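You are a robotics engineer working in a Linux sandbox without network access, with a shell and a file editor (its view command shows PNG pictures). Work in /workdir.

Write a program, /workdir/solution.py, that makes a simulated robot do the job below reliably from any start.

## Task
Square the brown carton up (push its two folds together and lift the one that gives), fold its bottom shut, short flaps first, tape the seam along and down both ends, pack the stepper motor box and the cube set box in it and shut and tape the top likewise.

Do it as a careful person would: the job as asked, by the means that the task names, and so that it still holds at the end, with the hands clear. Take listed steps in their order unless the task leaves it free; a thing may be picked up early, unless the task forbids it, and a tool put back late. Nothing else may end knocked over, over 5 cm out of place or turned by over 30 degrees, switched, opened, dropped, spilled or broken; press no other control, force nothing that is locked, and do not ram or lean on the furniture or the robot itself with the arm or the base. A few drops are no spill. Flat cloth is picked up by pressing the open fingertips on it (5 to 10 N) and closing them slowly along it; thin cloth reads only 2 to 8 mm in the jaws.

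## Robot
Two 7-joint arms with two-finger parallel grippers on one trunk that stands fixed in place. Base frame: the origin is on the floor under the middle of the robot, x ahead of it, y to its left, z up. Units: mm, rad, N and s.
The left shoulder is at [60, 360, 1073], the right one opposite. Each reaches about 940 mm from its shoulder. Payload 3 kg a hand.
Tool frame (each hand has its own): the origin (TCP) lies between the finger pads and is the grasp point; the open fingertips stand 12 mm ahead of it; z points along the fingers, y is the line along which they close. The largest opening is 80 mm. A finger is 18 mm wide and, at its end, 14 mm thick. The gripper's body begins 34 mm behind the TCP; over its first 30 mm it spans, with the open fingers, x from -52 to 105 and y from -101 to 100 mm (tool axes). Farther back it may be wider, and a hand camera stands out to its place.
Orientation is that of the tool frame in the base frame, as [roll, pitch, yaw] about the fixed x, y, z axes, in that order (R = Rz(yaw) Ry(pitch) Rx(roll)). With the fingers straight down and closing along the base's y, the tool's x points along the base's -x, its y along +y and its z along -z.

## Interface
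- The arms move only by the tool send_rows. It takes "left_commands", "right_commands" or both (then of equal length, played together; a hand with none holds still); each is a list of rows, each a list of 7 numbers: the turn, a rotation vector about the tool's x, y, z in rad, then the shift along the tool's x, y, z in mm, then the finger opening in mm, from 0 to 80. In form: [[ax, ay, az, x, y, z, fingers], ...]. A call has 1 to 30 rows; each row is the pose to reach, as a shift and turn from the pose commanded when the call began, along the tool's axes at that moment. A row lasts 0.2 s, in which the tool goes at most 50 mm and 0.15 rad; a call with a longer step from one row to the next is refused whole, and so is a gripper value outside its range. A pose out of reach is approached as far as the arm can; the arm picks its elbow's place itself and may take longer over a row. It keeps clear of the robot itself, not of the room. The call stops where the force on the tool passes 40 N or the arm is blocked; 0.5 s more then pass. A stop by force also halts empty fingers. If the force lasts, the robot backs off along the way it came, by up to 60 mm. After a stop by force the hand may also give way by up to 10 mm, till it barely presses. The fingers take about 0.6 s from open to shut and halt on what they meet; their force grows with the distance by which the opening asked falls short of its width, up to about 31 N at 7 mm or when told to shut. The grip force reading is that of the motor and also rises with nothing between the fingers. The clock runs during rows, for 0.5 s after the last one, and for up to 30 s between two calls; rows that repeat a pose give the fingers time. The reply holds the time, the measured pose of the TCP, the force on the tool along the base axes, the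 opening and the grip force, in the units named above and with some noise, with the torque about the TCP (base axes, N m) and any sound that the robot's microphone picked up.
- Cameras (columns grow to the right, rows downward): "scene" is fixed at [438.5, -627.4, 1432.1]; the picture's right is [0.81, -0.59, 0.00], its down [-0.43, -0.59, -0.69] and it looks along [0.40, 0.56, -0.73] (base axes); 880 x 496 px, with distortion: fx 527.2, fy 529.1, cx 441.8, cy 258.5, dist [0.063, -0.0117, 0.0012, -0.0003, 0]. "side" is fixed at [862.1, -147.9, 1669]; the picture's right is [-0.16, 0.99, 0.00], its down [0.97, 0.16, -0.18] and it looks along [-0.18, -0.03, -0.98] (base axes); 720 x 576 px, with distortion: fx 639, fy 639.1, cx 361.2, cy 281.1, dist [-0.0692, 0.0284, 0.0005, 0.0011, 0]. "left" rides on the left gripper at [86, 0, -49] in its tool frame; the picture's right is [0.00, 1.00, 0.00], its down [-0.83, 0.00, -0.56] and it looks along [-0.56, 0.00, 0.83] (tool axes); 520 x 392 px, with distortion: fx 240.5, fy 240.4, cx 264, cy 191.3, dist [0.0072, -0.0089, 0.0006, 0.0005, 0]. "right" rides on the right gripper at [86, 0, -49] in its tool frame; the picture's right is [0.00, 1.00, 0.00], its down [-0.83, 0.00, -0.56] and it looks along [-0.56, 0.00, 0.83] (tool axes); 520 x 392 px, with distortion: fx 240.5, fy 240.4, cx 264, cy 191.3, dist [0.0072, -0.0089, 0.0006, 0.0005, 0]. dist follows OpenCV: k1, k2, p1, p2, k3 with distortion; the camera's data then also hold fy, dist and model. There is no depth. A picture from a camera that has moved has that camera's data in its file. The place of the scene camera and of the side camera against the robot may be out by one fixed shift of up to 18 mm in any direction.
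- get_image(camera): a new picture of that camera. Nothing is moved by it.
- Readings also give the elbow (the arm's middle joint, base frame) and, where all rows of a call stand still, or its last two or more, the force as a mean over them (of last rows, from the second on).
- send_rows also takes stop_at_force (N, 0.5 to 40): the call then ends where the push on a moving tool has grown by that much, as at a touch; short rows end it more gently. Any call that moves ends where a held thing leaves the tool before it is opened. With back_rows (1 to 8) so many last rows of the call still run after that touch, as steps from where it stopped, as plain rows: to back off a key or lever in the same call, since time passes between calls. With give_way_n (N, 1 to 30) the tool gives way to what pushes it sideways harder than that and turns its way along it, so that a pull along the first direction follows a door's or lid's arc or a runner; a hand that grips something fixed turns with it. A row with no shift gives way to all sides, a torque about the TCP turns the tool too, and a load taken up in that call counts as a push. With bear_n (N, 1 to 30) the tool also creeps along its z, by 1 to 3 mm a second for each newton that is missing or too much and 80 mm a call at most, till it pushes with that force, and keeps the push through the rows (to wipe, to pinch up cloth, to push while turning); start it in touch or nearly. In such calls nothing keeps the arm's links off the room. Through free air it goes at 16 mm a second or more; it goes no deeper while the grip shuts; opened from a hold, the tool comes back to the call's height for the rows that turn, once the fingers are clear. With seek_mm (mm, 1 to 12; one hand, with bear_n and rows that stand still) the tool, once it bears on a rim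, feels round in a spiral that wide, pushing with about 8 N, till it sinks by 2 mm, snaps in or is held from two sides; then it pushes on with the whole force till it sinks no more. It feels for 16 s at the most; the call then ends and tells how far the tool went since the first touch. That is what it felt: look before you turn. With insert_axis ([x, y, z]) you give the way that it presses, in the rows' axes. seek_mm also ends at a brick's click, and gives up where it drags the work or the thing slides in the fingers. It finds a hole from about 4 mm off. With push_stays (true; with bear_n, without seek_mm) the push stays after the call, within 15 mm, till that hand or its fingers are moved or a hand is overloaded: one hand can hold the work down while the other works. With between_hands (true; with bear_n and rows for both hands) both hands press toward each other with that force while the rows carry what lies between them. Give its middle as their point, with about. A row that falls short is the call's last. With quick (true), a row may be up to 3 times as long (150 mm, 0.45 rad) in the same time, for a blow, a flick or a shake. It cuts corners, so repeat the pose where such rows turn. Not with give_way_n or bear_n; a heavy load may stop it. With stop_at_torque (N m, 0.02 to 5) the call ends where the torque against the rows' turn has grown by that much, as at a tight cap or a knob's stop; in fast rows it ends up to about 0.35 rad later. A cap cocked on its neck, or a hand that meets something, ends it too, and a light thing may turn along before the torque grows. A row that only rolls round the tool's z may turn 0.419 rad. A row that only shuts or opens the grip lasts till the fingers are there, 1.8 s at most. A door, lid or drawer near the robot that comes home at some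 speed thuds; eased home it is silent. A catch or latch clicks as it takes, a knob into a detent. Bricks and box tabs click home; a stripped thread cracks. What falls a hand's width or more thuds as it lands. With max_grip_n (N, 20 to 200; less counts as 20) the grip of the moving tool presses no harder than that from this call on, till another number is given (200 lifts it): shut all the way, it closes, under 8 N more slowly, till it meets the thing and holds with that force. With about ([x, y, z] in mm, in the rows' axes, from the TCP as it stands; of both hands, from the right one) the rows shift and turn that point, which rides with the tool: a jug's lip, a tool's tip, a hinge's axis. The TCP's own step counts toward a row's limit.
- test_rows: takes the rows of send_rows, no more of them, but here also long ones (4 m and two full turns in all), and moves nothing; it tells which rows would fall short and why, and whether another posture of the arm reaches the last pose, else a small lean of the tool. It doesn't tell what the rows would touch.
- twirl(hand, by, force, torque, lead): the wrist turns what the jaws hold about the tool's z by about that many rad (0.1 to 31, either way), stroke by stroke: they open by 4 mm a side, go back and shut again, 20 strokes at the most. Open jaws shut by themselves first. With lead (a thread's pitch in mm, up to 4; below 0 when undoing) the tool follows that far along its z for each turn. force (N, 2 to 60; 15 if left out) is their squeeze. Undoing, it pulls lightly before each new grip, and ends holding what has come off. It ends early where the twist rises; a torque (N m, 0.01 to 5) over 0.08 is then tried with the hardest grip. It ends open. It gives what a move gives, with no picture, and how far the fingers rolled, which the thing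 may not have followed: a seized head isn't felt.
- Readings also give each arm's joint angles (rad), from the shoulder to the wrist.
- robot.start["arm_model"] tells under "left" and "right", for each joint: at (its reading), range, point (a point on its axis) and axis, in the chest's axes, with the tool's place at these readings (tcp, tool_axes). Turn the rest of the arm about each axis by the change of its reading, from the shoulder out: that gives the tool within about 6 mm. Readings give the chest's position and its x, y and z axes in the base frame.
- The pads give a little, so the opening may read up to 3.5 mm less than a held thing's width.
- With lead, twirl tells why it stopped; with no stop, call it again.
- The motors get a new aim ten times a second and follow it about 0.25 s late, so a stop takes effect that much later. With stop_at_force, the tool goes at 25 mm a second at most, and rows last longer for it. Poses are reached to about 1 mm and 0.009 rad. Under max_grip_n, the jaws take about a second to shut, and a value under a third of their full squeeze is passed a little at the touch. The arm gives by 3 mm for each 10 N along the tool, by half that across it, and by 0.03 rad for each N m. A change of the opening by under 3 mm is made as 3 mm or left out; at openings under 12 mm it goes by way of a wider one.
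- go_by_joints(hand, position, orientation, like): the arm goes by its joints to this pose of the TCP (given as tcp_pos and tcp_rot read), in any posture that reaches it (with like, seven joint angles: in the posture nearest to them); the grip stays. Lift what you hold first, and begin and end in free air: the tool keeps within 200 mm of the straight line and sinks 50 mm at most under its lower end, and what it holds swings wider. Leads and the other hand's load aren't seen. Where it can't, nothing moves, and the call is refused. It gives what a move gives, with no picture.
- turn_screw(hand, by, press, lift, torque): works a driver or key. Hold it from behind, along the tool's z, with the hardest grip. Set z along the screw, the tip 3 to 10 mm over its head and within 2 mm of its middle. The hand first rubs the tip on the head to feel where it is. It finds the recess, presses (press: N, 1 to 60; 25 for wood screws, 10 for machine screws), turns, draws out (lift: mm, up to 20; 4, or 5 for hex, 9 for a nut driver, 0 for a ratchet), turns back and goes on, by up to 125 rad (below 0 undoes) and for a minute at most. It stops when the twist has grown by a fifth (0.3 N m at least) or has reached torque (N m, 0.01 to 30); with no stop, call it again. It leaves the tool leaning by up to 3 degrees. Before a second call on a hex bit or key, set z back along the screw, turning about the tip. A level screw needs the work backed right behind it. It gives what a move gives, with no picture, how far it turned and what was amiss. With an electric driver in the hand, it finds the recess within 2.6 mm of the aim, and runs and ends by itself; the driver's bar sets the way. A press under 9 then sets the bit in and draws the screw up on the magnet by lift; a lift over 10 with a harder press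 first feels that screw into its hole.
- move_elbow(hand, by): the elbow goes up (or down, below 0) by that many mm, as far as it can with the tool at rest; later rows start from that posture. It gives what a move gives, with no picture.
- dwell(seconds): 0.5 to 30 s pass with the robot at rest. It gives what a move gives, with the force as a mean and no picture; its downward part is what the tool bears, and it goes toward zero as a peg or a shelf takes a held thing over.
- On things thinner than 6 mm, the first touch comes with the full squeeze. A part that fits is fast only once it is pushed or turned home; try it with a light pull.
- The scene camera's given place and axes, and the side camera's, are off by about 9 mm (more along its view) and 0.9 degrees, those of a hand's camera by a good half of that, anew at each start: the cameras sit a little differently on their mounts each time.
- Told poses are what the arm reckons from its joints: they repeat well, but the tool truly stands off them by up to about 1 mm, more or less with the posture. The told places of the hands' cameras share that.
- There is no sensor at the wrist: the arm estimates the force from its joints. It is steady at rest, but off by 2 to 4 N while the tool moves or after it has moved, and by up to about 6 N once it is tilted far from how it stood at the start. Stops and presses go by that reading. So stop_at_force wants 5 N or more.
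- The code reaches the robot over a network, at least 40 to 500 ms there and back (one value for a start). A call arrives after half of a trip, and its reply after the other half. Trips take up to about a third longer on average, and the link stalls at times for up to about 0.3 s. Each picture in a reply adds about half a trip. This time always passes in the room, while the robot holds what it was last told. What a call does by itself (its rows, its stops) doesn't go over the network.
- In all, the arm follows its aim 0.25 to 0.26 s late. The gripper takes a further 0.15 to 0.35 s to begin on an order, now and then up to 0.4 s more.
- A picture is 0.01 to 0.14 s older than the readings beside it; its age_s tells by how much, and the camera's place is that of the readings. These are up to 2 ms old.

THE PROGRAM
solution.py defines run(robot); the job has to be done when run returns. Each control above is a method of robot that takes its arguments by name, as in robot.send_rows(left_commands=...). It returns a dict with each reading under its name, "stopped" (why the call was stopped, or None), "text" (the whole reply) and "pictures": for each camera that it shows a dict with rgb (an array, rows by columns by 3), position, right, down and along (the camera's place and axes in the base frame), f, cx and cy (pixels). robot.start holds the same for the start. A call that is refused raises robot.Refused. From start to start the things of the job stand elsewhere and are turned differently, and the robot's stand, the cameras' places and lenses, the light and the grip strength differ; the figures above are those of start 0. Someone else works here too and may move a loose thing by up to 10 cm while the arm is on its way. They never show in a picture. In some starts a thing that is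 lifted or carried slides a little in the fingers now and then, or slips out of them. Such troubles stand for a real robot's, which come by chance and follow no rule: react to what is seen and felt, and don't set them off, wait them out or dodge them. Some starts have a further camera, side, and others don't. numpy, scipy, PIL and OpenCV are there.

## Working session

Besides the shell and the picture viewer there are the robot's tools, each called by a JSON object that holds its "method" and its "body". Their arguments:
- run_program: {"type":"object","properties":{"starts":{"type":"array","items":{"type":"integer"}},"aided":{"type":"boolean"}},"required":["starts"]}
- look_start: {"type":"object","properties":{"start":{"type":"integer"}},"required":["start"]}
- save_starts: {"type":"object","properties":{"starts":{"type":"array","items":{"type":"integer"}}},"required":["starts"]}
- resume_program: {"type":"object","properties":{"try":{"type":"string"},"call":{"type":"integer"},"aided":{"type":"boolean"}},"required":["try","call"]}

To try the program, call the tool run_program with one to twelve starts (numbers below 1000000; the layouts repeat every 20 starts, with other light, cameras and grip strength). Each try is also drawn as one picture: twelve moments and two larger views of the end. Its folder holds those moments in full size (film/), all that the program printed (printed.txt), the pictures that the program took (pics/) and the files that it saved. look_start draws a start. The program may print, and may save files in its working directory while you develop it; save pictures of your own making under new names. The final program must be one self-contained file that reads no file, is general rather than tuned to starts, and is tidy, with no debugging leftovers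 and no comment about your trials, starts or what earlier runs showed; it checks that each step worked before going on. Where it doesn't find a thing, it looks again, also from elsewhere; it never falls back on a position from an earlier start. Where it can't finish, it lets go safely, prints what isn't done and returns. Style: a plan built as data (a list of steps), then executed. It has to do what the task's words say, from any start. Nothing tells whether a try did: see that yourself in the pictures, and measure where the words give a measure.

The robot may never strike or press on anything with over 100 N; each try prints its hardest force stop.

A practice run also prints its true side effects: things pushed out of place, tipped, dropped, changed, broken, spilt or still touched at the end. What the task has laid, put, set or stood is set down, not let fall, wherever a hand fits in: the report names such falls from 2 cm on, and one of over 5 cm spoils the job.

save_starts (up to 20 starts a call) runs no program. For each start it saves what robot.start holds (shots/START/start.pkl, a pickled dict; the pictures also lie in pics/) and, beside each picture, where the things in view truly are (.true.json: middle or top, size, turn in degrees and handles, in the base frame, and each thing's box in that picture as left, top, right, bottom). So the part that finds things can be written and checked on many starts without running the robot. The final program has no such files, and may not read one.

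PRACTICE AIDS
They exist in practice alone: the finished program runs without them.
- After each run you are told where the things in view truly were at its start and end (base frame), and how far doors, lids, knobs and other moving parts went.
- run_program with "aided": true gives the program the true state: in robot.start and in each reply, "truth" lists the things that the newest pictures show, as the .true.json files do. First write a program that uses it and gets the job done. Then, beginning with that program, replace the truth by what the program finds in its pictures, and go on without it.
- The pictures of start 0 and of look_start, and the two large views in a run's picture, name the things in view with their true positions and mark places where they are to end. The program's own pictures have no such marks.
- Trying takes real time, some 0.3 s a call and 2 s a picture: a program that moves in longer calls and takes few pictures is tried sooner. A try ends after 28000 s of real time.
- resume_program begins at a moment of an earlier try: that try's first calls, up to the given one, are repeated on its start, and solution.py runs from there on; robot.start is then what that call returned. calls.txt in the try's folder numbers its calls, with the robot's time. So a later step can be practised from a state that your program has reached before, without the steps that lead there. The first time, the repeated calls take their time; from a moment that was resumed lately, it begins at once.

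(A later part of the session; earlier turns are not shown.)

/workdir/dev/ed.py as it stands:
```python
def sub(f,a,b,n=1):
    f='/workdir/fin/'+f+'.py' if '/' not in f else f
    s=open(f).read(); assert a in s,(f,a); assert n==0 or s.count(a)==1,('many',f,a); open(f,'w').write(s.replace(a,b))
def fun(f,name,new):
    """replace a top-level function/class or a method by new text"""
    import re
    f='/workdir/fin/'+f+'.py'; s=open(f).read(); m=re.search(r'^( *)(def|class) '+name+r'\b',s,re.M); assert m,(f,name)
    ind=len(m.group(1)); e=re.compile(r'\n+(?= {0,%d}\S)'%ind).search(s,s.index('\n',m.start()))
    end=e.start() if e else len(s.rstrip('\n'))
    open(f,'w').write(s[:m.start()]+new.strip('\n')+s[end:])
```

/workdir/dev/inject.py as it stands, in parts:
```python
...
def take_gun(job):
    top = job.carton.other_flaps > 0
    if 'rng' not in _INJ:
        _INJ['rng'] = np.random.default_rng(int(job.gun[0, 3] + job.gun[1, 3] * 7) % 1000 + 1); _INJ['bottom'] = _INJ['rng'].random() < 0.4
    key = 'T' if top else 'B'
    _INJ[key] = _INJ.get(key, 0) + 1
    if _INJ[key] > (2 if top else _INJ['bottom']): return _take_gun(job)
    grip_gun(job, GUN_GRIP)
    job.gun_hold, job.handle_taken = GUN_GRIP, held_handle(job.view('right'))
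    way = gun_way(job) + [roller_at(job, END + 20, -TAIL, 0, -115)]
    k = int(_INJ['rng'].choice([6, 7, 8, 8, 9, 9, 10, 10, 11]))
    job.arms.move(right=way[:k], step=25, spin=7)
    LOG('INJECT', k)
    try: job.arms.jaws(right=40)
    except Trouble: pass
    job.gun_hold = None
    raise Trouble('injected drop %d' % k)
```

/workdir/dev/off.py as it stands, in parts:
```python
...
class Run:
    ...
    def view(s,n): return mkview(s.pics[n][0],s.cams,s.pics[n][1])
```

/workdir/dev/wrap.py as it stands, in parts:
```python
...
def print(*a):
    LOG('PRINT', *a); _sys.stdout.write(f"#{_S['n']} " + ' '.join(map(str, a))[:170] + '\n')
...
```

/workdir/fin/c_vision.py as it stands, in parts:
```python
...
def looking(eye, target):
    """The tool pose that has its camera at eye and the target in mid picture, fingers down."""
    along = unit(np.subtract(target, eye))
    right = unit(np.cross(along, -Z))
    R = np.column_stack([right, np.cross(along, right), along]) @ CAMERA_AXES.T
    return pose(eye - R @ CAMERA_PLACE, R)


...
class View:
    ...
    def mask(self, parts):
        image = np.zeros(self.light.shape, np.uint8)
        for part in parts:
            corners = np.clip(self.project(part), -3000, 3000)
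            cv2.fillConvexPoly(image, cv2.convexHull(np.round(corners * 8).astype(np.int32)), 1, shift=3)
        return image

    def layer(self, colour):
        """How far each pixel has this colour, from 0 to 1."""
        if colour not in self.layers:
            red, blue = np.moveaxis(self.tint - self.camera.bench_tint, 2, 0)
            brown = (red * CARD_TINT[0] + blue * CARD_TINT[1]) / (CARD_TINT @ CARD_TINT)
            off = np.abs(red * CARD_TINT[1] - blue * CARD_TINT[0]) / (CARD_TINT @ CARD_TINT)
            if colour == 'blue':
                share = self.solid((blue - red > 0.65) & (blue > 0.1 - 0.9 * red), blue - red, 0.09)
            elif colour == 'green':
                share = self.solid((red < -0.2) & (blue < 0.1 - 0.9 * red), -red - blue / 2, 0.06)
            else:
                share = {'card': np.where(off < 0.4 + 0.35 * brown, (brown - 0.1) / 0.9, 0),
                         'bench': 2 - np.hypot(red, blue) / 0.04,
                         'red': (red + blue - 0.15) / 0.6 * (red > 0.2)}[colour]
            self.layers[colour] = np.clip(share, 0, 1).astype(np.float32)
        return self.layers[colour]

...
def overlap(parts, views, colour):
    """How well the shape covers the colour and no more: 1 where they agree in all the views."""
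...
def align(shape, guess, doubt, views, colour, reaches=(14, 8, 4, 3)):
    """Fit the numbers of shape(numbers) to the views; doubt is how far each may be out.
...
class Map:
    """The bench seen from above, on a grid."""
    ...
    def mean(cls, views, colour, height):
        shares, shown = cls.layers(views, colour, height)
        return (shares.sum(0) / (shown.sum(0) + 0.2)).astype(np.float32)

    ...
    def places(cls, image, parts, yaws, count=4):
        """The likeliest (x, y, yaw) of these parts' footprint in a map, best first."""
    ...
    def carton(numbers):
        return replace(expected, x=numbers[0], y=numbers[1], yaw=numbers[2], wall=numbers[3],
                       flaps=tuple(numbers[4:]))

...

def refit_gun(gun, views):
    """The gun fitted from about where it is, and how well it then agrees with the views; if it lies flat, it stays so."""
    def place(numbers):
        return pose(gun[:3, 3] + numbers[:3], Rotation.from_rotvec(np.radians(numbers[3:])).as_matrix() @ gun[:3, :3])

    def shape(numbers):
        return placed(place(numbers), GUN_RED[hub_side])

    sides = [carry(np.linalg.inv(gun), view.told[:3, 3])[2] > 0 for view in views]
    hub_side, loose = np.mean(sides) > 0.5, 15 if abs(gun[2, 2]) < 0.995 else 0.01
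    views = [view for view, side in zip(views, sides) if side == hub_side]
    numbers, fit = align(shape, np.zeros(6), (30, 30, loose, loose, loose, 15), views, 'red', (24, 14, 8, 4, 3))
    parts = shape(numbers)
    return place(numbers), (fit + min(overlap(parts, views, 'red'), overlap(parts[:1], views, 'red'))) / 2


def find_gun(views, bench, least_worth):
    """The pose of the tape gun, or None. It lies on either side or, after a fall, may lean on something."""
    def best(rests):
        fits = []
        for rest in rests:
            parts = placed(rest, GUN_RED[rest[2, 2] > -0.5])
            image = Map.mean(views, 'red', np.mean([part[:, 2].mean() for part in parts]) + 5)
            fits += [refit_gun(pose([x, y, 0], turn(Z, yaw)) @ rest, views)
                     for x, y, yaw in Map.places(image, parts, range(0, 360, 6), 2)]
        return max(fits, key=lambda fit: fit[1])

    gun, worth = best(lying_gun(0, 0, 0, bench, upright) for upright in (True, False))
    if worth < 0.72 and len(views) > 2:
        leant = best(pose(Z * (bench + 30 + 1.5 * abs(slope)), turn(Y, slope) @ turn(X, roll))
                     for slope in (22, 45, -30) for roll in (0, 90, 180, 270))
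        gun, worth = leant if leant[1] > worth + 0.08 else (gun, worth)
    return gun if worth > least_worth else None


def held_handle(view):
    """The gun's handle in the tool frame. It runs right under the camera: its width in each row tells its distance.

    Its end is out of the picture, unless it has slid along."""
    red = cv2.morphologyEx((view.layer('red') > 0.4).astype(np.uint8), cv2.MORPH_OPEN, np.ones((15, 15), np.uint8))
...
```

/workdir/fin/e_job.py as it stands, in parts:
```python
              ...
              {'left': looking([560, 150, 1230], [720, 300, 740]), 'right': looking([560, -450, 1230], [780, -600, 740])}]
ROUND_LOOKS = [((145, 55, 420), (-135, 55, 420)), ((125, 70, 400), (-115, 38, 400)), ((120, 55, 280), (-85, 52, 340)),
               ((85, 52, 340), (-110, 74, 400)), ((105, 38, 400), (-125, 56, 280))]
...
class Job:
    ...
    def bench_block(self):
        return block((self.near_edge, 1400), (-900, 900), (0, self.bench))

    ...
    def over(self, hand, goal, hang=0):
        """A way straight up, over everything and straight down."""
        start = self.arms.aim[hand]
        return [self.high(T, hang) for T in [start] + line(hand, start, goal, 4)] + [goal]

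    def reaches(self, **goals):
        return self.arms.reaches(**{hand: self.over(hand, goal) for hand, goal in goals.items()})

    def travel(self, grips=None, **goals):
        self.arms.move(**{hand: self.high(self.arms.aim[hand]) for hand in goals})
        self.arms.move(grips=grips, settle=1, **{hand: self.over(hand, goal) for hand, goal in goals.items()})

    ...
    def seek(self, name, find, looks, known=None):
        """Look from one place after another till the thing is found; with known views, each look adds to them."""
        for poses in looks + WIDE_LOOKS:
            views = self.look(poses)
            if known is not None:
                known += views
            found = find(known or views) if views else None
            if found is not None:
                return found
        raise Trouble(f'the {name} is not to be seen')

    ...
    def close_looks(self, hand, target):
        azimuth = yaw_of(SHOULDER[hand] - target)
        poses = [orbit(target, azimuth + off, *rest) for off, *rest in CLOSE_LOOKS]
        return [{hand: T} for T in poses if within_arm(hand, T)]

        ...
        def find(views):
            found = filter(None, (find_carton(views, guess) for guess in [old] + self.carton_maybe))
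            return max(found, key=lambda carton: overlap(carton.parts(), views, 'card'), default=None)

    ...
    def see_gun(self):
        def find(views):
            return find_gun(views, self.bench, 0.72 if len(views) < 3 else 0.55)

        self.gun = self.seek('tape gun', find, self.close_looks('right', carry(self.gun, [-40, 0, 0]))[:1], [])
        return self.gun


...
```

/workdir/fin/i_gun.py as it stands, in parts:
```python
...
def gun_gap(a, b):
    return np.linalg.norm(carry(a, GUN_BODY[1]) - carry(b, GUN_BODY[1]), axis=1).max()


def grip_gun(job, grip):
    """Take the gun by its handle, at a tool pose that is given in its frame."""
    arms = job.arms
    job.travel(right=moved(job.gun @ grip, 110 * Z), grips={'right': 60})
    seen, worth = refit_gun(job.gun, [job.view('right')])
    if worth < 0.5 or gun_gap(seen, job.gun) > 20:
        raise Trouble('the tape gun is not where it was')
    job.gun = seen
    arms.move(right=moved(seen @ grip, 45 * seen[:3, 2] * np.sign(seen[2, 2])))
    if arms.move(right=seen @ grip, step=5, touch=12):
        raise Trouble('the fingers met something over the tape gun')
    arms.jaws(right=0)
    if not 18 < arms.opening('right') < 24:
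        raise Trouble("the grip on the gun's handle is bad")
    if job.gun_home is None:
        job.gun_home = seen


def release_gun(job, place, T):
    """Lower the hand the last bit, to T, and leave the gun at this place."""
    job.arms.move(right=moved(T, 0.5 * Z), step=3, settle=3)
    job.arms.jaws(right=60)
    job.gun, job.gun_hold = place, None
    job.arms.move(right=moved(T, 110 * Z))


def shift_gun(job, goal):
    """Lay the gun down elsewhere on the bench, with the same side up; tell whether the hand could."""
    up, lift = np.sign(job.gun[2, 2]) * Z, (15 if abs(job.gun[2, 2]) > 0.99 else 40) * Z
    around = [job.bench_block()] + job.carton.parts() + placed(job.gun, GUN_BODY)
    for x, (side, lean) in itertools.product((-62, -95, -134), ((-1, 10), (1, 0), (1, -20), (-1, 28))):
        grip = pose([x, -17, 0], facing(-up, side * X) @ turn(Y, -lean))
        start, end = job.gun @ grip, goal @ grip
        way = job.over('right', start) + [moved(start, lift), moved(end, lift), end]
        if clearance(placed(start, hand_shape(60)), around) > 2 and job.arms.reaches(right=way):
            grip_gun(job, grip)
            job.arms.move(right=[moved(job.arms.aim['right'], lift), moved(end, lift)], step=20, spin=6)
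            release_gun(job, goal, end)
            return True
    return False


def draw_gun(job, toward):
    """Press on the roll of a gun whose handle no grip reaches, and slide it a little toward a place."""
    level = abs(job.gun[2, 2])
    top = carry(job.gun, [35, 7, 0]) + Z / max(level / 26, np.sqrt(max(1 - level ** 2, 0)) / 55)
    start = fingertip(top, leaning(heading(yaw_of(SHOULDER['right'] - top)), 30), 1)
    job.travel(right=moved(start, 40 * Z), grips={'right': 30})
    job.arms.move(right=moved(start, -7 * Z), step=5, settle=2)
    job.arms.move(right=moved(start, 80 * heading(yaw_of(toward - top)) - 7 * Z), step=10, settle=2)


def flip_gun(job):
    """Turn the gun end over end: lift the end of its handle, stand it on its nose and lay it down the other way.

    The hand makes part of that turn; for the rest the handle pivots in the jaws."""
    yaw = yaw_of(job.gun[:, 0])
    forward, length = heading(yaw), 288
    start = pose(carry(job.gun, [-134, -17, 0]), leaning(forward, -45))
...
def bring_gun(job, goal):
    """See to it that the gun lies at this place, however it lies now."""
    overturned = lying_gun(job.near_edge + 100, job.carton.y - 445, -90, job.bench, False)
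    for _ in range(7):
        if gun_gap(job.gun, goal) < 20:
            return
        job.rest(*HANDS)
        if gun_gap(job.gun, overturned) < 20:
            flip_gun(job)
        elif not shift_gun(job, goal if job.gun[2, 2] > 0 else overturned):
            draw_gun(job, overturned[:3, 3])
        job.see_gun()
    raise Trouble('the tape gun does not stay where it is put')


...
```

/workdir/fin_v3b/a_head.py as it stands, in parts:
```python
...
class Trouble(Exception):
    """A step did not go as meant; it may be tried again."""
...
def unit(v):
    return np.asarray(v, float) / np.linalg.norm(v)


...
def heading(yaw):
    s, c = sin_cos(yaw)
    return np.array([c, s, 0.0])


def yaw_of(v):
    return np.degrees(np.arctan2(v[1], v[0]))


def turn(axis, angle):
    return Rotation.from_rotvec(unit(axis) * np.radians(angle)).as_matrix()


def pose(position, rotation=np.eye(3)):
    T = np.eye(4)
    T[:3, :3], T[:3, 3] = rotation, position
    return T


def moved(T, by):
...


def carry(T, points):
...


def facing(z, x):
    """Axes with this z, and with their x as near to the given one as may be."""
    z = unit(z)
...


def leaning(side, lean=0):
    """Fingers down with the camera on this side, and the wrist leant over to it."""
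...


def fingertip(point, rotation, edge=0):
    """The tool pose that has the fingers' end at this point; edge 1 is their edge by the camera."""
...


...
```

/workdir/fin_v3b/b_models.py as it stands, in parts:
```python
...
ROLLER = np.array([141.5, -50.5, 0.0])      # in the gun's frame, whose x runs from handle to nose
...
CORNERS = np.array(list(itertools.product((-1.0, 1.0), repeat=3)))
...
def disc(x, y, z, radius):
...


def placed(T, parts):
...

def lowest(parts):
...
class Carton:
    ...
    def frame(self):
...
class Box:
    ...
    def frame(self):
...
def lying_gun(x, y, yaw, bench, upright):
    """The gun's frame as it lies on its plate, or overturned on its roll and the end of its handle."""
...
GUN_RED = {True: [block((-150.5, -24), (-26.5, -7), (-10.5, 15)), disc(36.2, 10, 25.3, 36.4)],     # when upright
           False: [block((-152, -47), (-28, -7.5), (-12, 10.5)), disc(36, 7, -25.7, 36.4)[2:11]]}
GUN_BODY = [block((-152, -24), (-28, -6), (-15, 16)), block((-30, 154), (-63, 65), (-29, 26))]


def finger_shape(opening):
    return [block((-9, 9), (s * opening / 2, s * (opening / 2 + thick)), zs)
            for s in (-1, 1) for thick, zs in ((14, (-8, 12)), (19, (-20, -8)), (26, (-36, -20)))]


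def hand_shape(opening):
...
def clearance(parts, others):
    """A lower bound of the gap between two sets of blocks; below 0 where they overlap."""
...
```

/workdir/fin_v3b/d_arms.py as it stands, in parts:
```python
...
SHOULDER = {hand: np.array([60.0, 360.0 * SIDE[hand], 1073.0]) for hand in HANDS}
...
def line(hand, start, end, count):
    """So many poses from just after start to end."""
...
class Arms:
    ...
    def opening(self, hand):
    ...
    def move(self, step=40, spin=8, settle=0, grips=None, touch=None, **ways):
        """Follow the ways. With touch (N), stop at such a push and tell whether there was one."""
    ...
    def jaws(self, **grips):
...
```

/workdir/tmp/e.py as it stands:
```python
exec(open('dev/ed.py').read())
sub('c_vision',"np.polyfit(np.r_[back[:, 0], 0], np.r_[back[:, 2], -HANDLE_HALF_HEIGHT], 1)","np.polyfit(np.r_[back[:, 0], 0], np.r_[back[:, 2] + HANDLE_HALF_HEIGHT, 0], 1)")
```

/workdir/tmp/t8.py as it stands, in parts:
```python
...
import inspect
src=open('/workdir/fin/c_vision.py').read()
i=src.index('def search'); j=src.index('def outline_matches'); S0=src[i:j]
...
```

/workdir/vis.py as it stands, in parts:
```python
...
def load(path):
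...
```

View /workdir/tmp/m.png

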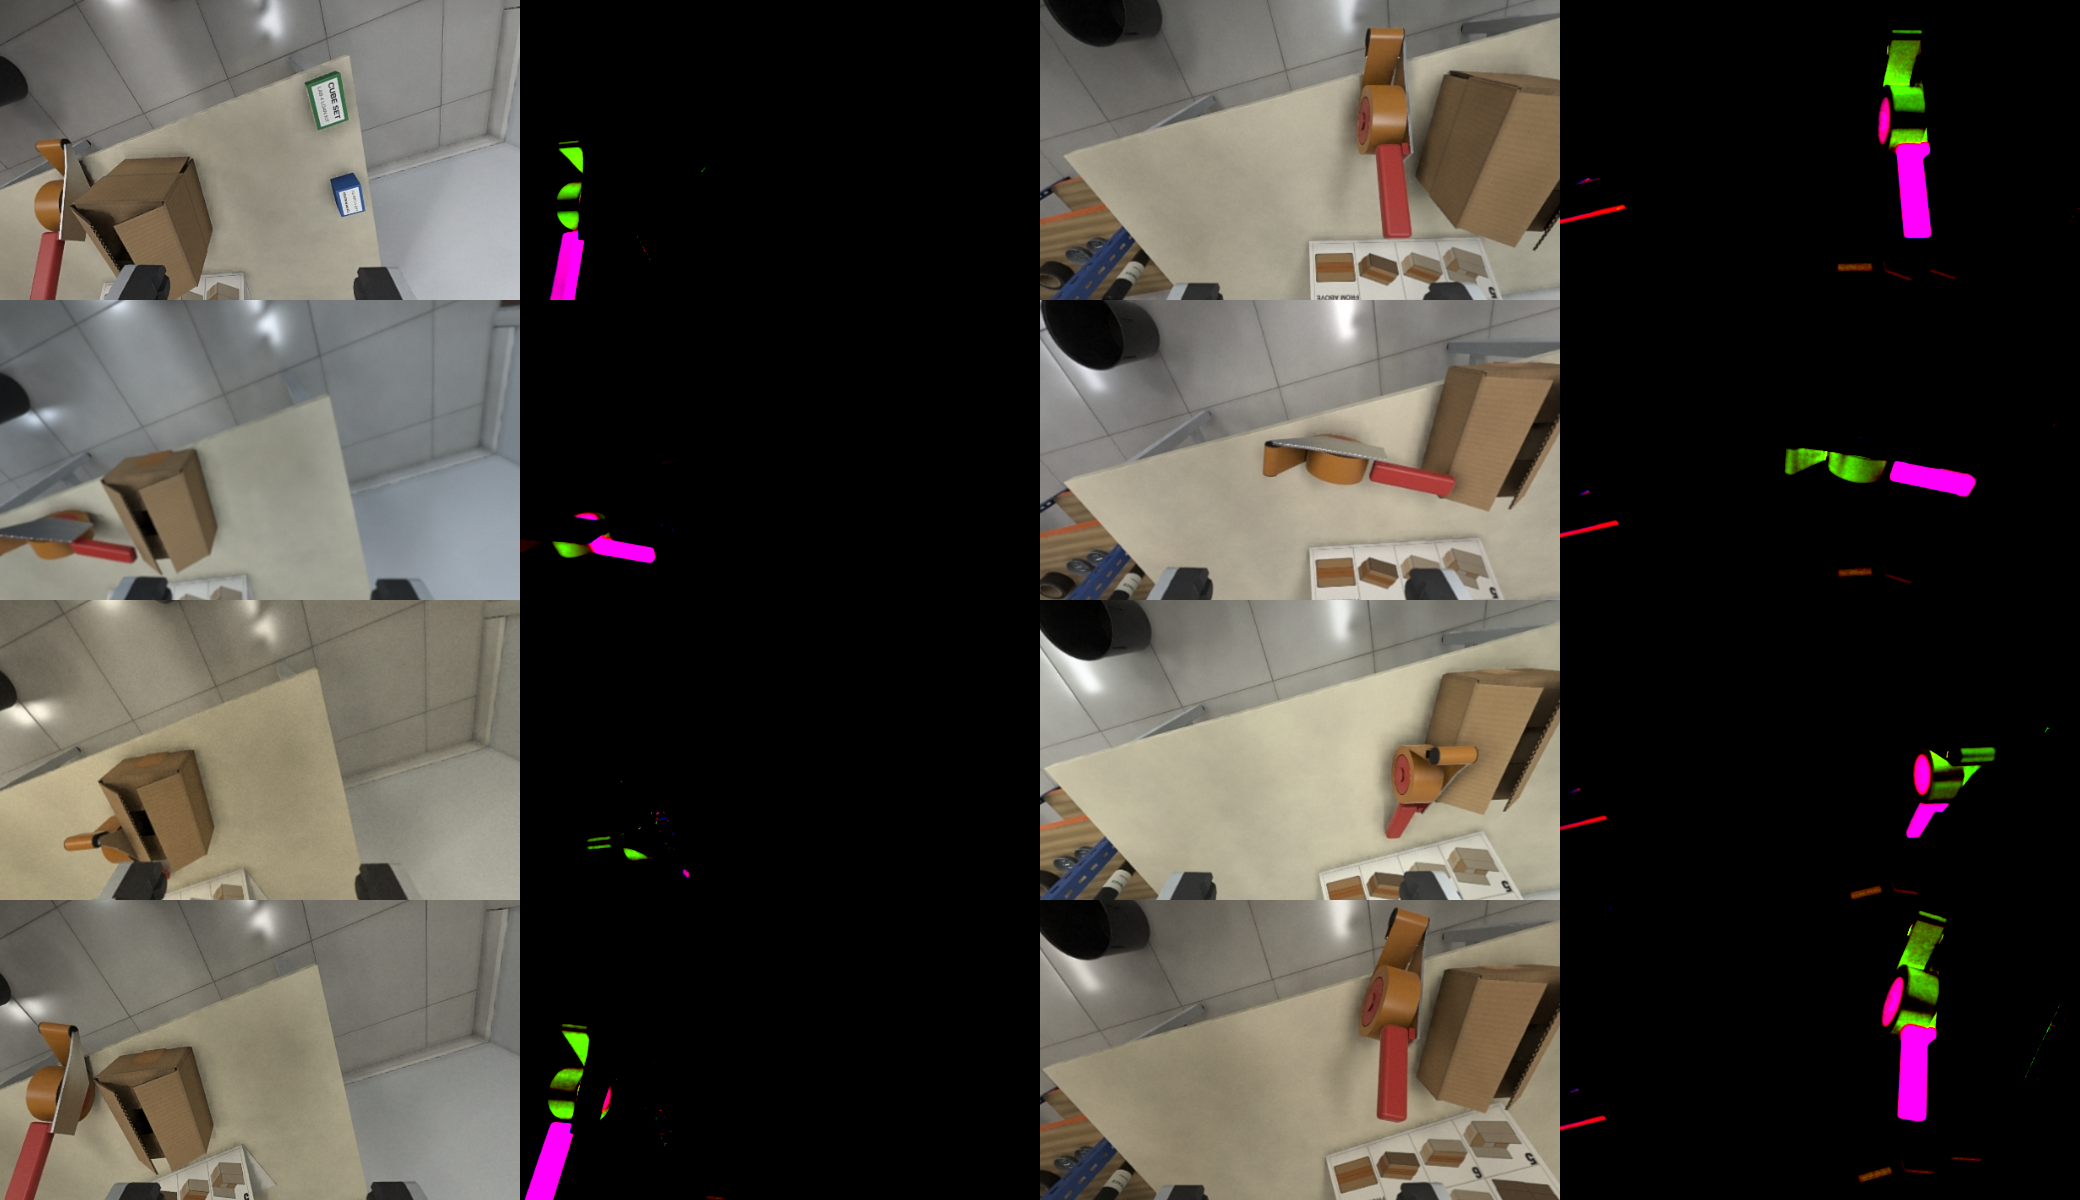

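```bash
cd /workdir && cat > tmp/e3.py <<'E'
exec(open('dev/off.py').read())
import re
SETS=[]
for run in ['044_start14']+[f'045_start{s}' for s in (0,4,5,6,7,8,11,12,14,17,19)]:
    cur=[]; seen=set()
    for l in open(f'runs/{run}/log.txt'):
        m=re.match(r'#(\d+) pic (\w+) (.*)',l)
        if m:
            if 'see_gun' in m[3]: cur.append(int(m[1]))
            else: cur=[]
        if '= find_gun T' in l:
            if len(cur)>=3:
                SETS.append((run,cur))
            cur=[]
out=[]
for run,ns in SETS:
    R=Run('runs/'+run); ts=[t for n in ns for t in R.pics[n][2] if t['name']=='red tape gun']
    key=(run,tuple(ts[0]['centre']))
    if key in [o[0] for o in out]: continue
    out.append((key,run,ns,ts[0])); print(run,ns,ts[0]['centre'],ts[0]['yaw'],ts[0]['tilt'],ts[0]['handles'])
pickle.dump(out,open('tmp/gunsets.pkl','wb'))
E
python tmp/e3.py
```

```text
044_start14 [215, 219, 222, 225, 228, 229] [707.0, -319.0, 769.0] -85.0 0 [[681.0, -227.0, 769.0]]
045_start0 [440, 443, 444] [669.0, -287.0, 809.0] -113.0 90 [[704.0, -205.0, 840.0]]
045_start4 [417, 420, 421] [696.0, -250.0, 803.0] -78.0 30 [[663.0, -171.0, 844.0]]
045_start4 [473, 476, 477] [623.0, -284.0, 769.0] -24.0 0 [[531.0, -262.0, 769.0]]
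045_start5 [519, 522, 523] [596.0, -228.0, 827.0] 152.0 90 [[640.0, -251.0, 908.0]]
045_start5 [561, 564, 565] [701.0, -283.0, 789.0] 152.0 90 [[784.0, -327.0, 772.0]]
045_start6 [436, 439, 440] [663.0, -359.0, 769.0] -53.0 0 [[593.0, -295.0, 769.0]]
045_start6 [484, 487, 488] [712.0, -293.0, 800.0] -104.0 155 [[749.0, -213.0, 836.0]]
045_start7 [199, 203, 204] [732.0, -308.0, 769.0] -67.0 0 [[679.0, -229.0, 769.0]]
045_start7 [470, 473, 474] [639.0, -239.0, 827.0] 171.0 90 [[688.0, -247.0, 908.0]]
045_start7 [514, 517, 518] [752.0, -256.0, 789.0] 171.0 90 [[844.0, -271.0, 772.0]]
045_start8 [212, 216, 217] [605.0, -247.0, 827.0] 164.0 90 [[652.0, -260.0, 908.0]]
045_start8 [257, 260, 261] [718.0, -279.0, 789.0] 164.0 90 [[808.0, -304.0, 772.0]]
045_start12 [508, 511, 512] [604.0, -234.0, 827.0] 164.0 90 [[651.0, -247.0, 908.0]]
045_start12 [572, 575, 576] [706.0, -291.0, 789.0] 176.0 90 [[799.0, -297.0, 772.0]]
045_start14 [448, 451, 452] [754.0, -188.0, 789.0] 167.0 90 [[845.0, -208.0, 772.0]]
045_start14 [473, 476, 477] [734.0, -263.0, 789.0] 168.0 90 [[826.0, -282.0, 772.0]]
045_start14 [485, 488, 489] [685.0, -281.0, 789.0] 149.0 90 [[765.0, -329.0, 772.0]]
045_start14 [497, 500, 501] [685.0, -280.0, 789.0] 149.0 90 [[765.0, -328.0, 772.0]]
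045_start17 [228, 232, 233] [624.0, -252.0, 827.0] 165.0 90 [[671.0, -264.0, 908.0]]
045_start19 [434, 437, 438] [668.0, -242.0, 803.0] -76.0 29 [[631.0, -164.0, 842.0]]
045_start19 [481, 484, 485] [707.0, -232.0, 808.0] -92.0 34 [[695.0, -150.0, 853.0]]
```

```bash
cd /workdir && cp -r fin fin_v4 && python - <<'E'
exec(open('dev/ed.py').read())
sub('fin/b_models.py',"""GUN_BODY = [""","""GUN_NOSE = np.vstack([disc(x, y, z, radius) for x, y, radius in ((35, 7.5, 55), (*ROLLER[:2], 12)) for z in (-28, 25)])
GUN_BODY = [""")
sub('fin/b_models.py',"""def finger_shape(""","""def gun_bottom(gun):
    return lowest(placed(gun, [GUN_NOSE, GUN_BODY[0]]))


def finger_shape(""")
sub('fin/c_vision.py',"""                         'red': (red + blue - 0.15) / 0.6 * (red > 0.2)}[colour]""","""                         'red': (red + blue - 0.15) / 0.6 * (red > 0.2),
                         'orange': (-blue - 0.45) / 0.2 * (red > 0.25)}[colour]""")
fun('fin/c_vision.py','refit_gun','''def refit_gun(gun, views):
    """The gun fitted from about where it is, and how well it then agrees with the views; if it lies flat, it stays so."""
    def place(numbers):
        return pose(gun[:3, 3] + numbers[:3], Rotation.from_rotvec(np.radians(numbers[3:])).as_matrix() @ gun[:3, :3])

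    def shape(numbers):
        return placed(place(numbers), GUN_RED[bool(hub_views)])

    hub_views = [view for view in views if unit(view.told[:3, 3] - gun[:3, 3]) @ gun[:3, 2] > 0.15]
    loose = 15 if abs(gun[2, 2]) < 0.995 else 0.01
    numbers, fit = align(shape, np.zeros(6), (30, 30, loose, loose, loose, 15), views, 'red', (24, 14, 8, 4, 3))
    parts = shape(numbers)
    return place(numbers), (fit + min(overlap(parts, hub_views or views, 'red'), overlap(parts[:1], views, 'red'))) / 2
''')
fun('fin/c_vision.py','find_gun','''def find_gun(views, bench, least_worth):
    """The pose of the tape gun, or None. It lies on either side or, after a fall, may lean or stand on edge."""
    def fits(rests):
        for rest in rests:
            parts = placed(rest, GUN_RED[rest[2, 2] > -0.5])
            image = Map.mean(views, 'red', np.mean([part[:, 2].mean() for part in parts]) + 5)
            for x, y, yaw in Map.places(image, parts, range(0, 360, 6), 2):
                yield refit_gun(pose([x, y, 0], turn(Z, yaw)) @ rest, views)

    def merit(fit):
        """It also has to account for the tape's orange, and to touch the bench."""
        gun, worth = fit
        orange = [view.layer('orange') * view.usable for view in views]
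        inside = sum((share * view.mask([carry(gun, GUN_NOSE)])).sum() for share, view in zip(orange, views))
        return worth + 0.5 * inside / (np.sum(orange) + 50) - abs(gun_bottom(gun) - bench) / 200

    best = max(fits(lying_gun(0, 0, 0, bench, upright) for upright in (True, False)), key=lambda fit: fit[1])
    if best[1] < 0.72 and len(views) > 2:
        tilts = [pose([0, 0, 0], turn(Y, slope) @ turn(X, roll)) for slope in (20, 48, -22) for roll in (0, 90, 180, 270)]
        leant = max(fits(moved(T, Z * (bench - gun_bottom(T))) for T in tilts), key=merit)
        best = leant if merit(leant) > merit(best) + 0.08 else best
    return best[0] if best[1] > least_worth else None
''')
E
cat > tmp/e4.py <<'E'
exec(open('dev/off.py').read())
_r=refit_gun; ALL=[]
def refit_gun(g,v):
    r=_r(g,v); ALL.append(r); return r
sel=sys.argv[1:]
for i,(key,run,ns,t) in enumerate(pickle.load(open('tmp/gunsets.pkl','rb'))):
    if sel and str(i) not in sel: continue
    R=Run('runs/'+run); vs=[R.view(n) for n in ns]; ALL.clear(); t0=time.time()
    g=find_gun(vs,740,0); w=[w for a,w in ALL if a is g][0]
    err=lambda g:(np.linalg.norm(g[:3,3]-t['centre']),np.linalg.norm(carry(g,[-93,-17,0])-t['handles'][0]))
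    b=min(ALL,key=lambda a:sum(err(a[0])))
    print(i,run[4:],'tilt',t['tilt'],'got %.0f'%np.degrees(np.arccos(g[2,2])),'err %.0f %.0f'%err(g),'w %.2f'%w,'bottom %.0f'%(gun_bottom(g)-740),'| best cand %.0f %.0f w %.2f'%(*err(b[0]),b[1]),'%.1fs'%(time.time()-t0))
E
python tmp/e4.py
```

```text
0 start14 tilt 0 got 0 err 1 2 w 0.78 bottom 1 | best cand 1 2 w 0.62 3.6s
1 start0 tilt 90 got 97 err 177 11 w 0.66 bottom 62 | best cand 4 7 w 0.65 3.0s
2 start4 tilt 30 got 31 err 3 6 w 0.89 bottom -3 | best cand 1 1 w 0.88 3.1s
3 start4 tilt 0 got 0 err 1 1 w 0.90 bottom 1 | best cand 1 1 w 0.90 0.4s
4 start5 tilt 90 got 73 err 84 83 w 0.73 bottom -11 | best cand 25 3 w 0.55 3.2s
5 start5 tilt 90 got 93 err 8 3 w 0.77 bottom -0 | best cand 8 3 w 0.77 3.1s
6 start6 tilt 0 got 0 err 1 1 w 0.87 bottom 1 | best cand 1 1 w 0.87 0.4s
7 start6 tilt 155 got 148 err 11 18 w 0.71 bottom 1 | best cand 16 6 w 0.69 3.1s
8 start7 tilt 0 got 2 err 2 5 w 0.87 bottom -1 | best cand 1 3 w 0.68 3.3s
9 start7 tilt 90 got 86 err 82 60 w 0.74 bottom -17 | best cand 17 23 w 0.70 3.2s
10 start7 tilt 90 got 104 err 37 5 w 0.73 bottom 0 | best cand 13 4 w 0.71 3.0s
11 start8 tilt 90 got 88 err 10 17 w 0.81 bottom -3 | best cand 10 17 w 0.81 3.1s
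12 start8 tilt 90 got 94 err 21 13 w 0.74 bottom 7 | best cand 13 6 w 0.73 3.2s
13 start12 tilt 90 got 92 err 18 25 w 0.80 bottom 6 | best cand 27 4 w 0.60 3.2s
14 start12 tilt 90 got 108 err 35 12 w 0.70 bottom 5 | best cand 17 10 w 0.62 3.1s
15 start14 tilt 90 got 93 err 19 15 w 0.72 bottom 9 | best cand 14 11 w 0.71 3.2s
16 start14 tilt 90 got 86 err 175 16 w 0.69 bottom -75 | best cand 7 2 w 0.53 3.2s
17 start14 tilt 90 got 91 err 8 4 w 0.74 bottom 3 | best cand 8 4 w 0.74 3.2s
18 start14 tilt 90 got 92 err 16 11 w 0.84 bottom 8 | best cand 16 11 w 0.84 3.1s
19 start17 tilt 90 got 87 err 85 60 w 0.74 bottom -13 | best cand 23 28 w 0.68 3.0s
20 start19 tilt 29 got 34 err 14 26 w 0.86 bottom -6 | best cand 4 2 w 0.85 3.2s
21 start19 tilt 34 got 37 err 2 10 w 0.80 bottom -19 | best cand 2 10 w 0.80 3.1sTraceback (most recent call last):
  File "<stdin>", line 11, in <module>
  File "<string>", line 7, in fun
FileNotFoundError: [Errno 2] No such file or directory: '/workdir/fin/fin/c_vision.py.py'
```

```bash
cd /workdir && cat dev/ed.py; diff -r fin fin_v4
```

```text
def sub(f,a,b,n=1):
    f='/workdir/fin/'+f+'.py' if '/' not in f else f
    s=open(f).read(); assert a in s,(f,a); assert n==0 or s.count(a)==1,('many',f,a); open(f,'w').write(s.replace(a,b))
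def fun(f,name,new):
    """replace a top-level function/class or a method by new text"""
    import re
    f='/workdir/fin/'+f+'.py'; s=open(f).read(); m=re.search(r'^( *)(def|class) '+name+r'\b',s,re.M); assert m,(f,name)
    ind=len(m.group(1)); e=re.compile(r'\n+(?= {0,%d}\S)'%ind).search(s,s.index('\n',m.start()))
    end=e.start() if e else len(s.rstrip('\n'))
    open(f,'w').write(s[:m.start()]+new.strip('\n')+s[end:])
diff -r fin/b_models.py fin_v4/b_models.py
105d104
< GUN_NOSE = np.vstack([disc(x, y, z, radius) for x, y, radius in ((35, 7.5, 55), (*ROLLER[:2], 12)) for z in (-28, 25)])
107,110d105
< 
< 
< def gun_bottom(gun):
<     return lowest(placed(gun, [GUN_NOSE, GUN_BODY[0]]))
diff -r fin/c_vision.py fin_v4/c_vision.py
69,70c69
<                          'red': (red + blue - 0.15) / 0.6 * (red > 0.2),
<                          'orange': (-blue - 0.45) / 0.2 * (red > 0.25)}[colour]
---
>                          'red': (red + blue - 0.15) / 0.6 * (red > 0.2)}[colour]
```

```bash
cd /workdir && python - <<'E'
exec(open('dev/ed.py').read())
fun('c_vision','refit_gun','''def refit_gun(gun, views):
    """The gun fitted from about where it is, and how well it then agrees with the views; if it lies flat, it stays so."""
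    def place(numbers):
        return pose(gun[:3, 3] + numbers[:3], Rotation.from_rotvec(np.radians(numbers[3:])).as_matrix() @ gun[:3, :3])

    def shape(numbers):
        return placed(place(numbers), GUN_RED[bool(hub_views)])

    hub_views = [view for view in views if unit(view.told[:3, 3] - gun[:3, 3]) @ gun[:3, 2] > 0.15]
    loose = 15 if abs(gun[2, 2]) < 0.995 else 0.01
    numbers, fit = align(shape, np.zeros(6), (30, 30, loose, loose, loose, 15), views, 'red', (24, 14, 8, 4, 3))
    parts = shape(numbers)
    return place(numbers), (fit + min(overlap(parts, hub_views or views, 'red'), overlap(parts[:1], views, 'red'))) / 2
''')
fun('c_vision','find_gun','''def find_gun(views, bench, least_worth):
    """The pose of the tape gun, or None. It lies on either side or, after a fall, may lean or stand on edge."""
    def fits(rests):
        for rest in rests:
            parts = placed(rest, GUN_RED[rest[2, 2] > -0.5])
            image = Map.mean(views, 'red', np.mean([part[:, 2].mean() for part in parts]) + 5)
            for x, y, yaw in Map.places(image, parts, range(0, 360, 6), 2):
                yield refit_gun(pose([x, y, 0], turn(Z, yaw)) @ rest, views)

    def merit(fit):
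        """It also has to account for the tape's orange, and to touch the bench."""
        gun, worth = fit
        orange = [view.layer('orange') * view.usable for view in views]
        inside = sum((share * view.mask([carry(gun, GUN_NOSE)])).sum() for share, view in zip(orange, views))
        return worth + 0.5 * inside / (np.sum(orange) + 50) - abs(gun_bottom(gun) - bench) / 200

    best = max(fits(lying_gun(0, 0, 0, bench, upright) for upright in (True, False)), key=lambda fit: fit[1])
    if best[1] < 0.72 and len(views) > 2:
        tilts = [pose([0, 0, 0], turn(Y, slope) @ turn(X, roll)) for slope in (20, 48, -22) for roll in (0, 90, 180, 270)]
        leant = max(fits(moved(T, Z * (bench - gun_bottom(T))) for T in tilts), key=merit)
        best = leant if merit(leant) > merit(best) + 0.08 else best
    return best[0] if best[1] > least_worth else None
''')
E
python tmp/e4.py
```

```text
0 start14 tilt 0 got 0 err 1 2 w 0.62 bottom 1 | best cand 1 2 w 0.62 4.2s
1 start0 tilt 90 got 85 err 34 3 w 0.60 bottom 13 | best cand 5 6 w 0.34 3.3s
2 start4 tilt 30 got 30 err 2 1 w 0.88 bottom -4 | best cand 1 1 w 0.88 3.2s
3 start4 tilt 0 got 0 err 1 1 w 0.90 bottom 1 | best cand 1 1 w 0.90 0.4s
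4 start5 tilt 90 got 90 err 2 3 w 0.79 bottom 3 | best cand 2 3 w 0.79 3.3s
5 start5 tilt 90 got 93 err 6 2 w 0.70 bottom -1 | best cand 6 2 w 0.70 3.0s
6 start6 tilt 0 got 0 err 1 1 w 0.87 bottom 1 | best cand 1 1 w 0.87 0.4s
7 start6 tilt 155 got 147 err 11 18 w 0.72 bottom 1 | best cand 11 18 w 0.72 3.0s
8 start7 tilt 0 got 0 err 2 2 w 0.68 bottom 1 | best cand 1 3 w 0.68 3.1s
9 start7 tilt 90 got 81 err 3 3 w 0.73 bottom -2 | best cand 3 3 w 0.73 3.1s
10 start7 tilt 90 got 93 err 18 7 w 0.65 bottom 1 | best cand 12 7 w 0.67 2.9s
11 start8 tilt 90 got 89 err 2 3 w 0.77 bottom 2 | best cand 2 3 w 0.77 3.0s
12 start8 tilt 90 got 92 err 10 3 w 0.64 bottom -1 | best cand 10 3 w 0.64 3.0s
13 start12 tilt 90 got 90 err 2 3 w 0.78 bottom -1 | best cand 2 3 w 0.78 3.1s
14 start12 tilt 90 got 80 err 7 6 w 0.54 bottom -2 | best cand 5 6 w 0.52 2.8s
15 start14 tilt 90 got 92 err 6 4 w 0.68 bottom -3 | best cand 6 4 w 0.68 2.9s
16 start14 tilt 90 got 93 err 7 2 w 0.59 bottom -1 | best cand 7 2 w 0.59 3.1s
17 start14 tilt 90 got 92 err 4 2 w 0.68 bottom 1 | best cand 4 2 w 0.68 3.1s
18 start14 tilt 90 got 91 err 6 3 w 0.78 bottom 2 | best cand 6 3 w 0.78 3.1s
19 start17 tilt 90 got 131 err 27 4 w 0.58 bottom -29 | best cand 27 4 w 0.58 3.2s
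20 start19 tilt 29 got 30 err 4 2 w 0.85 bottom -0 | best cand 4 2 w 0.85 3.2s
21 start19 tilt 34 got 36 err 7 12 w 0.78 bottom -3 | best cand 7 12 w 0.78 3.2s
```

```bash
cd /workdir && python - <<'E'
exec(open('dev/ed.py').read())
fun('i_gun','gun_gap','''def gun_gap(a, b, part=GUN_BODY[1]):
    return np.linalg.norm(carry(a, part) - carry(b, part), axis=1).max()


def back_from(T, distance):
    return T @ pose(-distance * Z)


def gun_over_bench(job, gun, gap, grip=np.eye(4)):
    """The gun, or the tool that holds it so, raised or lowered till this gap is under it."""
    return moved(gun @ grip, Z * (job.bench + gap - gun_bottom(gun)))
''')
fun('i_gun','grip_gun','''def grip_gun(job, grip):
    """Take the gun by its handle, at a tool pose that is given in its frame."""
    arms = job.arms
    job.travel(right=back_from(job.gun @ grip, 110), grips={'right': 60})
    seen, worth = refit_gun(job.gun, [job.view('right')] + ([] if lies_flat(job.gun) else job.views))
    if worth < 0.4 or gun_gap(seen, job.gun, GUN_BODY[0]) > 20:
        raise Trouble('the tape gun is not where it was')
    job.gun = seen
    arms.move(right=back_from(seen @ grip, 45))
    if arms.move(right=seen @ grip, step=5, touch=12):
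        raise Trouble('the fingers met something over the tape gun')
    arms.jaws(right=0)
    if abs(arms.opening('right') - (27 if on_edge(seen) else 21)) > 3.5:
        raise Trouble("the grip on the gun's handle is bad")
    if job.gun_home is None:
        job.gun_home = seen
''')
sub('i_gun',"job.arms.move(right=moved(T, 110 * Z))","job.arms.move(right=back_from(T, 110))")
fun('i_gun','shift_gun','''def shift_gun(job, goal):
    """Take the gun from above and let it go at this pose; tell whether the hand could."""
    gun = job.gun
    down = -unit(gun[2, :3] * ([1, 1, 0] if on_edge(gun) else Z))
    around = [job.bench_block()] + job.carton.parts()
    for x, (side, lean) in itertools.product((-62, -95, -134), ((-1, 10), (1, 0), (1, -20), (-1, 28), (-1, -15))):
        grip = pose([x, -17, 0], facing(down, side * X) @ turn(Y, -lean))
        start, end = gun @ grip, goal @ grip
        way = [gun_over_bench(job, T @ np.linalg.inv(grip), 15, grip) for T in [start] + line('right', start, end, 4)]
        way[0] = moved(start, max(way[0][2, 3] - start[2, 3], 15) * Z)
        if (clearance(placed(start, hand_shape(60)), around + placed(gun, GUN_BODY)) > 2
                and clearance(placed(end, hand_shape(60)), around) > 2
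                and job.arms.reaches(right=job.over('right', back_from(start, 110)) + [start] + way + [end])):
            grip_gun(job, grip)
            job.arms.move(right=[job.arms.aim['right'] @ np.linalg.inv(start) @ way[0]] + way[1:], step=20, spin=6)
            release_gun(job, goal, end)
            return True
    return False


def tip_gun(job):
    """Lean a gun that stands on edge over till it comes down flat, on its plate if possible."""
    edge, slope = np.sign(job.gun[2, 1]), max(-np.degrees(np.arcsin(job.gun[2, 0])), 12)
    place = pose([job.near_edge + 140, job.carton.y - 370, 0], turn(Z, yaw_of(job.gun[:, 0])))
    tipped = [place @ pose([0, 0, 0], turn(X, lean * edge) @ turn(Y, slope) @ turn(X, 90 * edge)) for lean in (-50, 50)]
    return any(shift_gun(job, gun_over_bench(job, goal, 0)) for goal in tipped)
''')
fun('i_gun','draw_gun','''def draw_gun(job, toward):
    """Press on the roll or the handle of a gun that no grip suits, and slide it a little toward a place."""
    level = abs(job.gun[2, 2])
    roll = carry(job.gun, [35, 7, 0]) + Z / max(level / 26, np.sqrt(max(1 - level ** 2, 0)) / 55)
    for top, lean in itertools.product((roll, carry(job.gun, [-125, -17, 0]) + 6 * Z), (0, 15, 30, 45)):
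        inward = heading(yaw_of(SHOULDER['right'] - top))
        start = fingertip(top - 7 * Z, leaning(inward, lean), 1)
        way = [moved(start, 47 * Z), start, moved(start, 80 * heading(yaw_of(toward - top)))]
        arm = placed(start, hand_shape(30) + [CORNERS * 65 + [88, 0, -210]])
        if clearance(arm, job.carton.parts()) > 0 and job.arms.reaches(right=job.over('right', way[0]) + way[1:]):
            job.travel(right=way[0], grips={'right': 30})
            job.arms.move(right=way[1], step=5, settle=2)
            job.arms.move(right=way[2], step=10, settle=2)
            return
    raise Trouble('the right hand cannot get at the tape gun')
''')
sub('i_gun',"""        elif not shift_gun(job, goal if job.gun[2, 2] > 0 else overturned):""","""        elif not (tip_gun(job) if on_edge(job.gun) else shift_gun(job, goal if job.gun[2, 2] > 0 else overturned)):""")
sub('i_gun',"for _ in range(7):","for _ in range(9):")
sub('b_models',"""def gun_bottom(gun):""","""def lies_flat(gun):
    return abs(gun[2, 2]) > 0.995


def on_edge(gun):
    return abs(gun[2, 2]) < 0.55


def gun_bottom(gun):""")
sub('c_vision',"loose = 15 if abs(gun[2, 2]) < 0.995 else 0.01","loose = 0.01 if lies_flat(gun) else 15")
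sub('e_job',"""            found = find(known or views) if views else None
            if found is not None:
                return found""","""            found = find(known or views) if views else None
            if found is not None:
                self.views = known or views
                return found""")
sub('e_job',"""self.close_looks('right', carry(self.gun, [-40, 0, 0]))[:1], [])""","""looks, [])""")
sub('e_job',"""        self.gun = self.seek('tape gun', find""","""        looks = self.close_looks('right', carry(self.gun, [-40, 0, 0]))[:1] + [SIDE_LOOK]
        self.gun = self.seek('tape gun', find""")
sub('e_job',"ROUND_LOOKS = ","SIDE_LOOK = {'right': looking([600, -600, 1130], [720, -290, 770])}\nROUND_LOOKS = ")
E
cat dev/dry2.py
```

```text
"""kinematic dry run of the final program with oracle perception: dry2.py start..."""
import sys,os,glob,json,copy
args=[a for a in sys.argv[1:] if a!='-v']; VERB='-v' in sys.argv
src=open('/workdir/dry.py').read().split("if __name__")[0]; D={}; exec(src,D); import numpy as np, pickle
LAY=json.load(open('/workdir/dev/layouts.json'))
class Fake(D['Fake']):
    def rep(s):
        r=super().rep(); r['time']=s.n
        return r
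    def send_rows(s,**k):
        k.pop('stop_at_force',None); f=sys._getframe(1); names=[]
        while f: names.append(f.f_code.co_name); f=f.f_back
        import io,contextlib; b=io.StringIO()
        with contextlib.redirect_stdout(b): r=super().send_rows(**k)
        if b.getvalue(): print(' '.join(n for n in names[1:5] if n not in('move','carry_out','run','<module>','follow')),b.getvalue()[:210].rstrip())
        for h in D['HANDS']:
            if r[h+'_opening']==0: r[h+'_opening']=s.width(names)
        if 'slide_flat_carton' in names and r['right_tcp_pos'][2]<758: r['right_contact_force']=[0,0,14]
        if 'roll_carton' in names and np.linalg.norm(np.subtract(r['left_tcp_pos'],r['right_tcp_pos']))<185: r['left_contact_force']=[0,20,0]
        if 'feel_bench' in names:
            for h in D['HANDS']: r[h+'_tcp_pos'][2]=max(r[h+'_tcp_pos'][2],752)
        if 'run_tape' in names: r['text']='heard: snap'
        return r
    def width(s,names): return 3 if 'stand' in names else 21.8 if any('tape' in n or 'gun' in n for n in names) else s.w
    def test_rows(s,**k):
        q=dict(s.q); n=len(next(iter(k.values()))); cur=dict(s.T)
        for i in range(n):
            for h in D['HANDS']:
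                if h+'_commands' not in k: continue
                r=k[h+'_commands'][i]; T=s.T[h]@D['pose'](r[3:6],D['Rot'].from_rotvec(r[:3]).as_matrix())
                for t in (.33,.67,1): q[h],ok=D['ARM'][h].solve(D['blend'](cur[h],T,t),q[h],pull=.3)
                cur[h]=T
                if not ok: return {'text':'no'}
            if D['armgap'](q['left'],q['right'])[0]<15: return {'text':'no'}
        return {'text':'every row is in reach'}
    def go_by_joints(s,**k): return super().go_by_joints(**k)
for k in args:
    print('=== layout',k); g={}; exec(''.join(open(f).read() for f in sorted(glob.glob('/workdir/fin/*.py'))),g); L=LAY[k]
    f=Fake(pickle.load(open(f'/workdir/shots/{k}/start.pkl','rb')),VERB); f.w=52; J={}
    class V:
        def __init__(s,*a): s.camera=None
    g['View']=V; g['bench_tint']=lambda *a:0
    c=np.array(L['C'][:2])+70*g['heading'](L['C'][2])[:2]; flat=g['Carton'](740.,*c,L['C'][2])
    g['find_flat_carton']=lambda *a:flat; g['calibrate']=lambda *a:flat; g['bench_edges']=lambda *a:(L['xe'],L['yL'])
    g['find_carton']=lambda v,e:e; g['tape_shown']=lambda *a:[1,1,1]; g['carton_shift']=g['overlap']=lambda *a:0
    def fb(name,v,level,where):
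        job=J['job']
        return job.boxes.get(name) or g['Box'](740.,*L['S' if 'step' in name else 'Q'],g['BOX_SIZE'][name])
    
    if 'SPOS' in os.environ: L['S']=list(map(float,os.environ['SPOS'].split(',')))
    g['find_box']=fb; g['refit_box']=lambda n,b,v:(b,1); G0=g['pose']([*L['G'][:2],769],g['turn'](g['Z'],L['G'][2])); g['find_gun']=lambda *a:G0 if J['job'].gun is None else J['job'].gun
    INS={}; bi=g['box_inside']
    def box_inside(job,name):
        job.look({'left': g['orbit'](g['carry'](job.carton.mouth(), -60 * g['Z']), job.carton.yaw + 40, 83, 280)}); r=name in INS; INS[name]=1; return r
    g['box_inside']=box_inside
    g['refit_gun']=lambda gun,v:(gun,1); DR=float(os.environ.get('DROOP',0)); g['held_handle']=lambda v:g['pose'](0,g['turn'](g['Y'],0 if sys._getframe(1).f_code.co_name=='take_gun' else DR))
    def press(s,way,lag,*pts):
        w=np.array([*way,0]); d=12 if way[0]<0 else 5; s.go(pts[0]-11*w,step=10); s.go(*[p+d*w for p in pts]); return d
    g['Roller'].press=press
    if 'DROP' in os.environ:
        x,y,yaw,roll=map(float,os.environ['DROP'].split(','))
        def drop(job): job.gun_home=job.gun; job.gun=g['pose']([x,y,769],g['turn'](g['Z'],yaw)@g['turn'](g['X'],roll))
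        def stood(job): job.carton=g['Carton'](740.,*job.station(),90,(50,90,50,90),0,0)
        g['PLAN'][1:]=[g['Step']('s',stood),g['Step']('d',drop),g['Step']('r',g['return_gun'],tries=1)]
    tb=g['take_box']
    def take_box(job,hand,name,grip): f.w=np.abs(grip[:3,1])@job.boxes[name].size; print('   take',name,hand,np.round(g['coordinates'](hand,job.boxes[name].frame()@grip))); return tb(job,hand,name,grip)
    g['take_box']=take_box
    J0=g['Job']; g['Job']=lambda r:J.setdefault('job',J0(r))
    g['PLAN']=g['PLAN'][:int(os.environ.get('LAST',99))+1]
    g['run'](f); print('calls',f.n)
```

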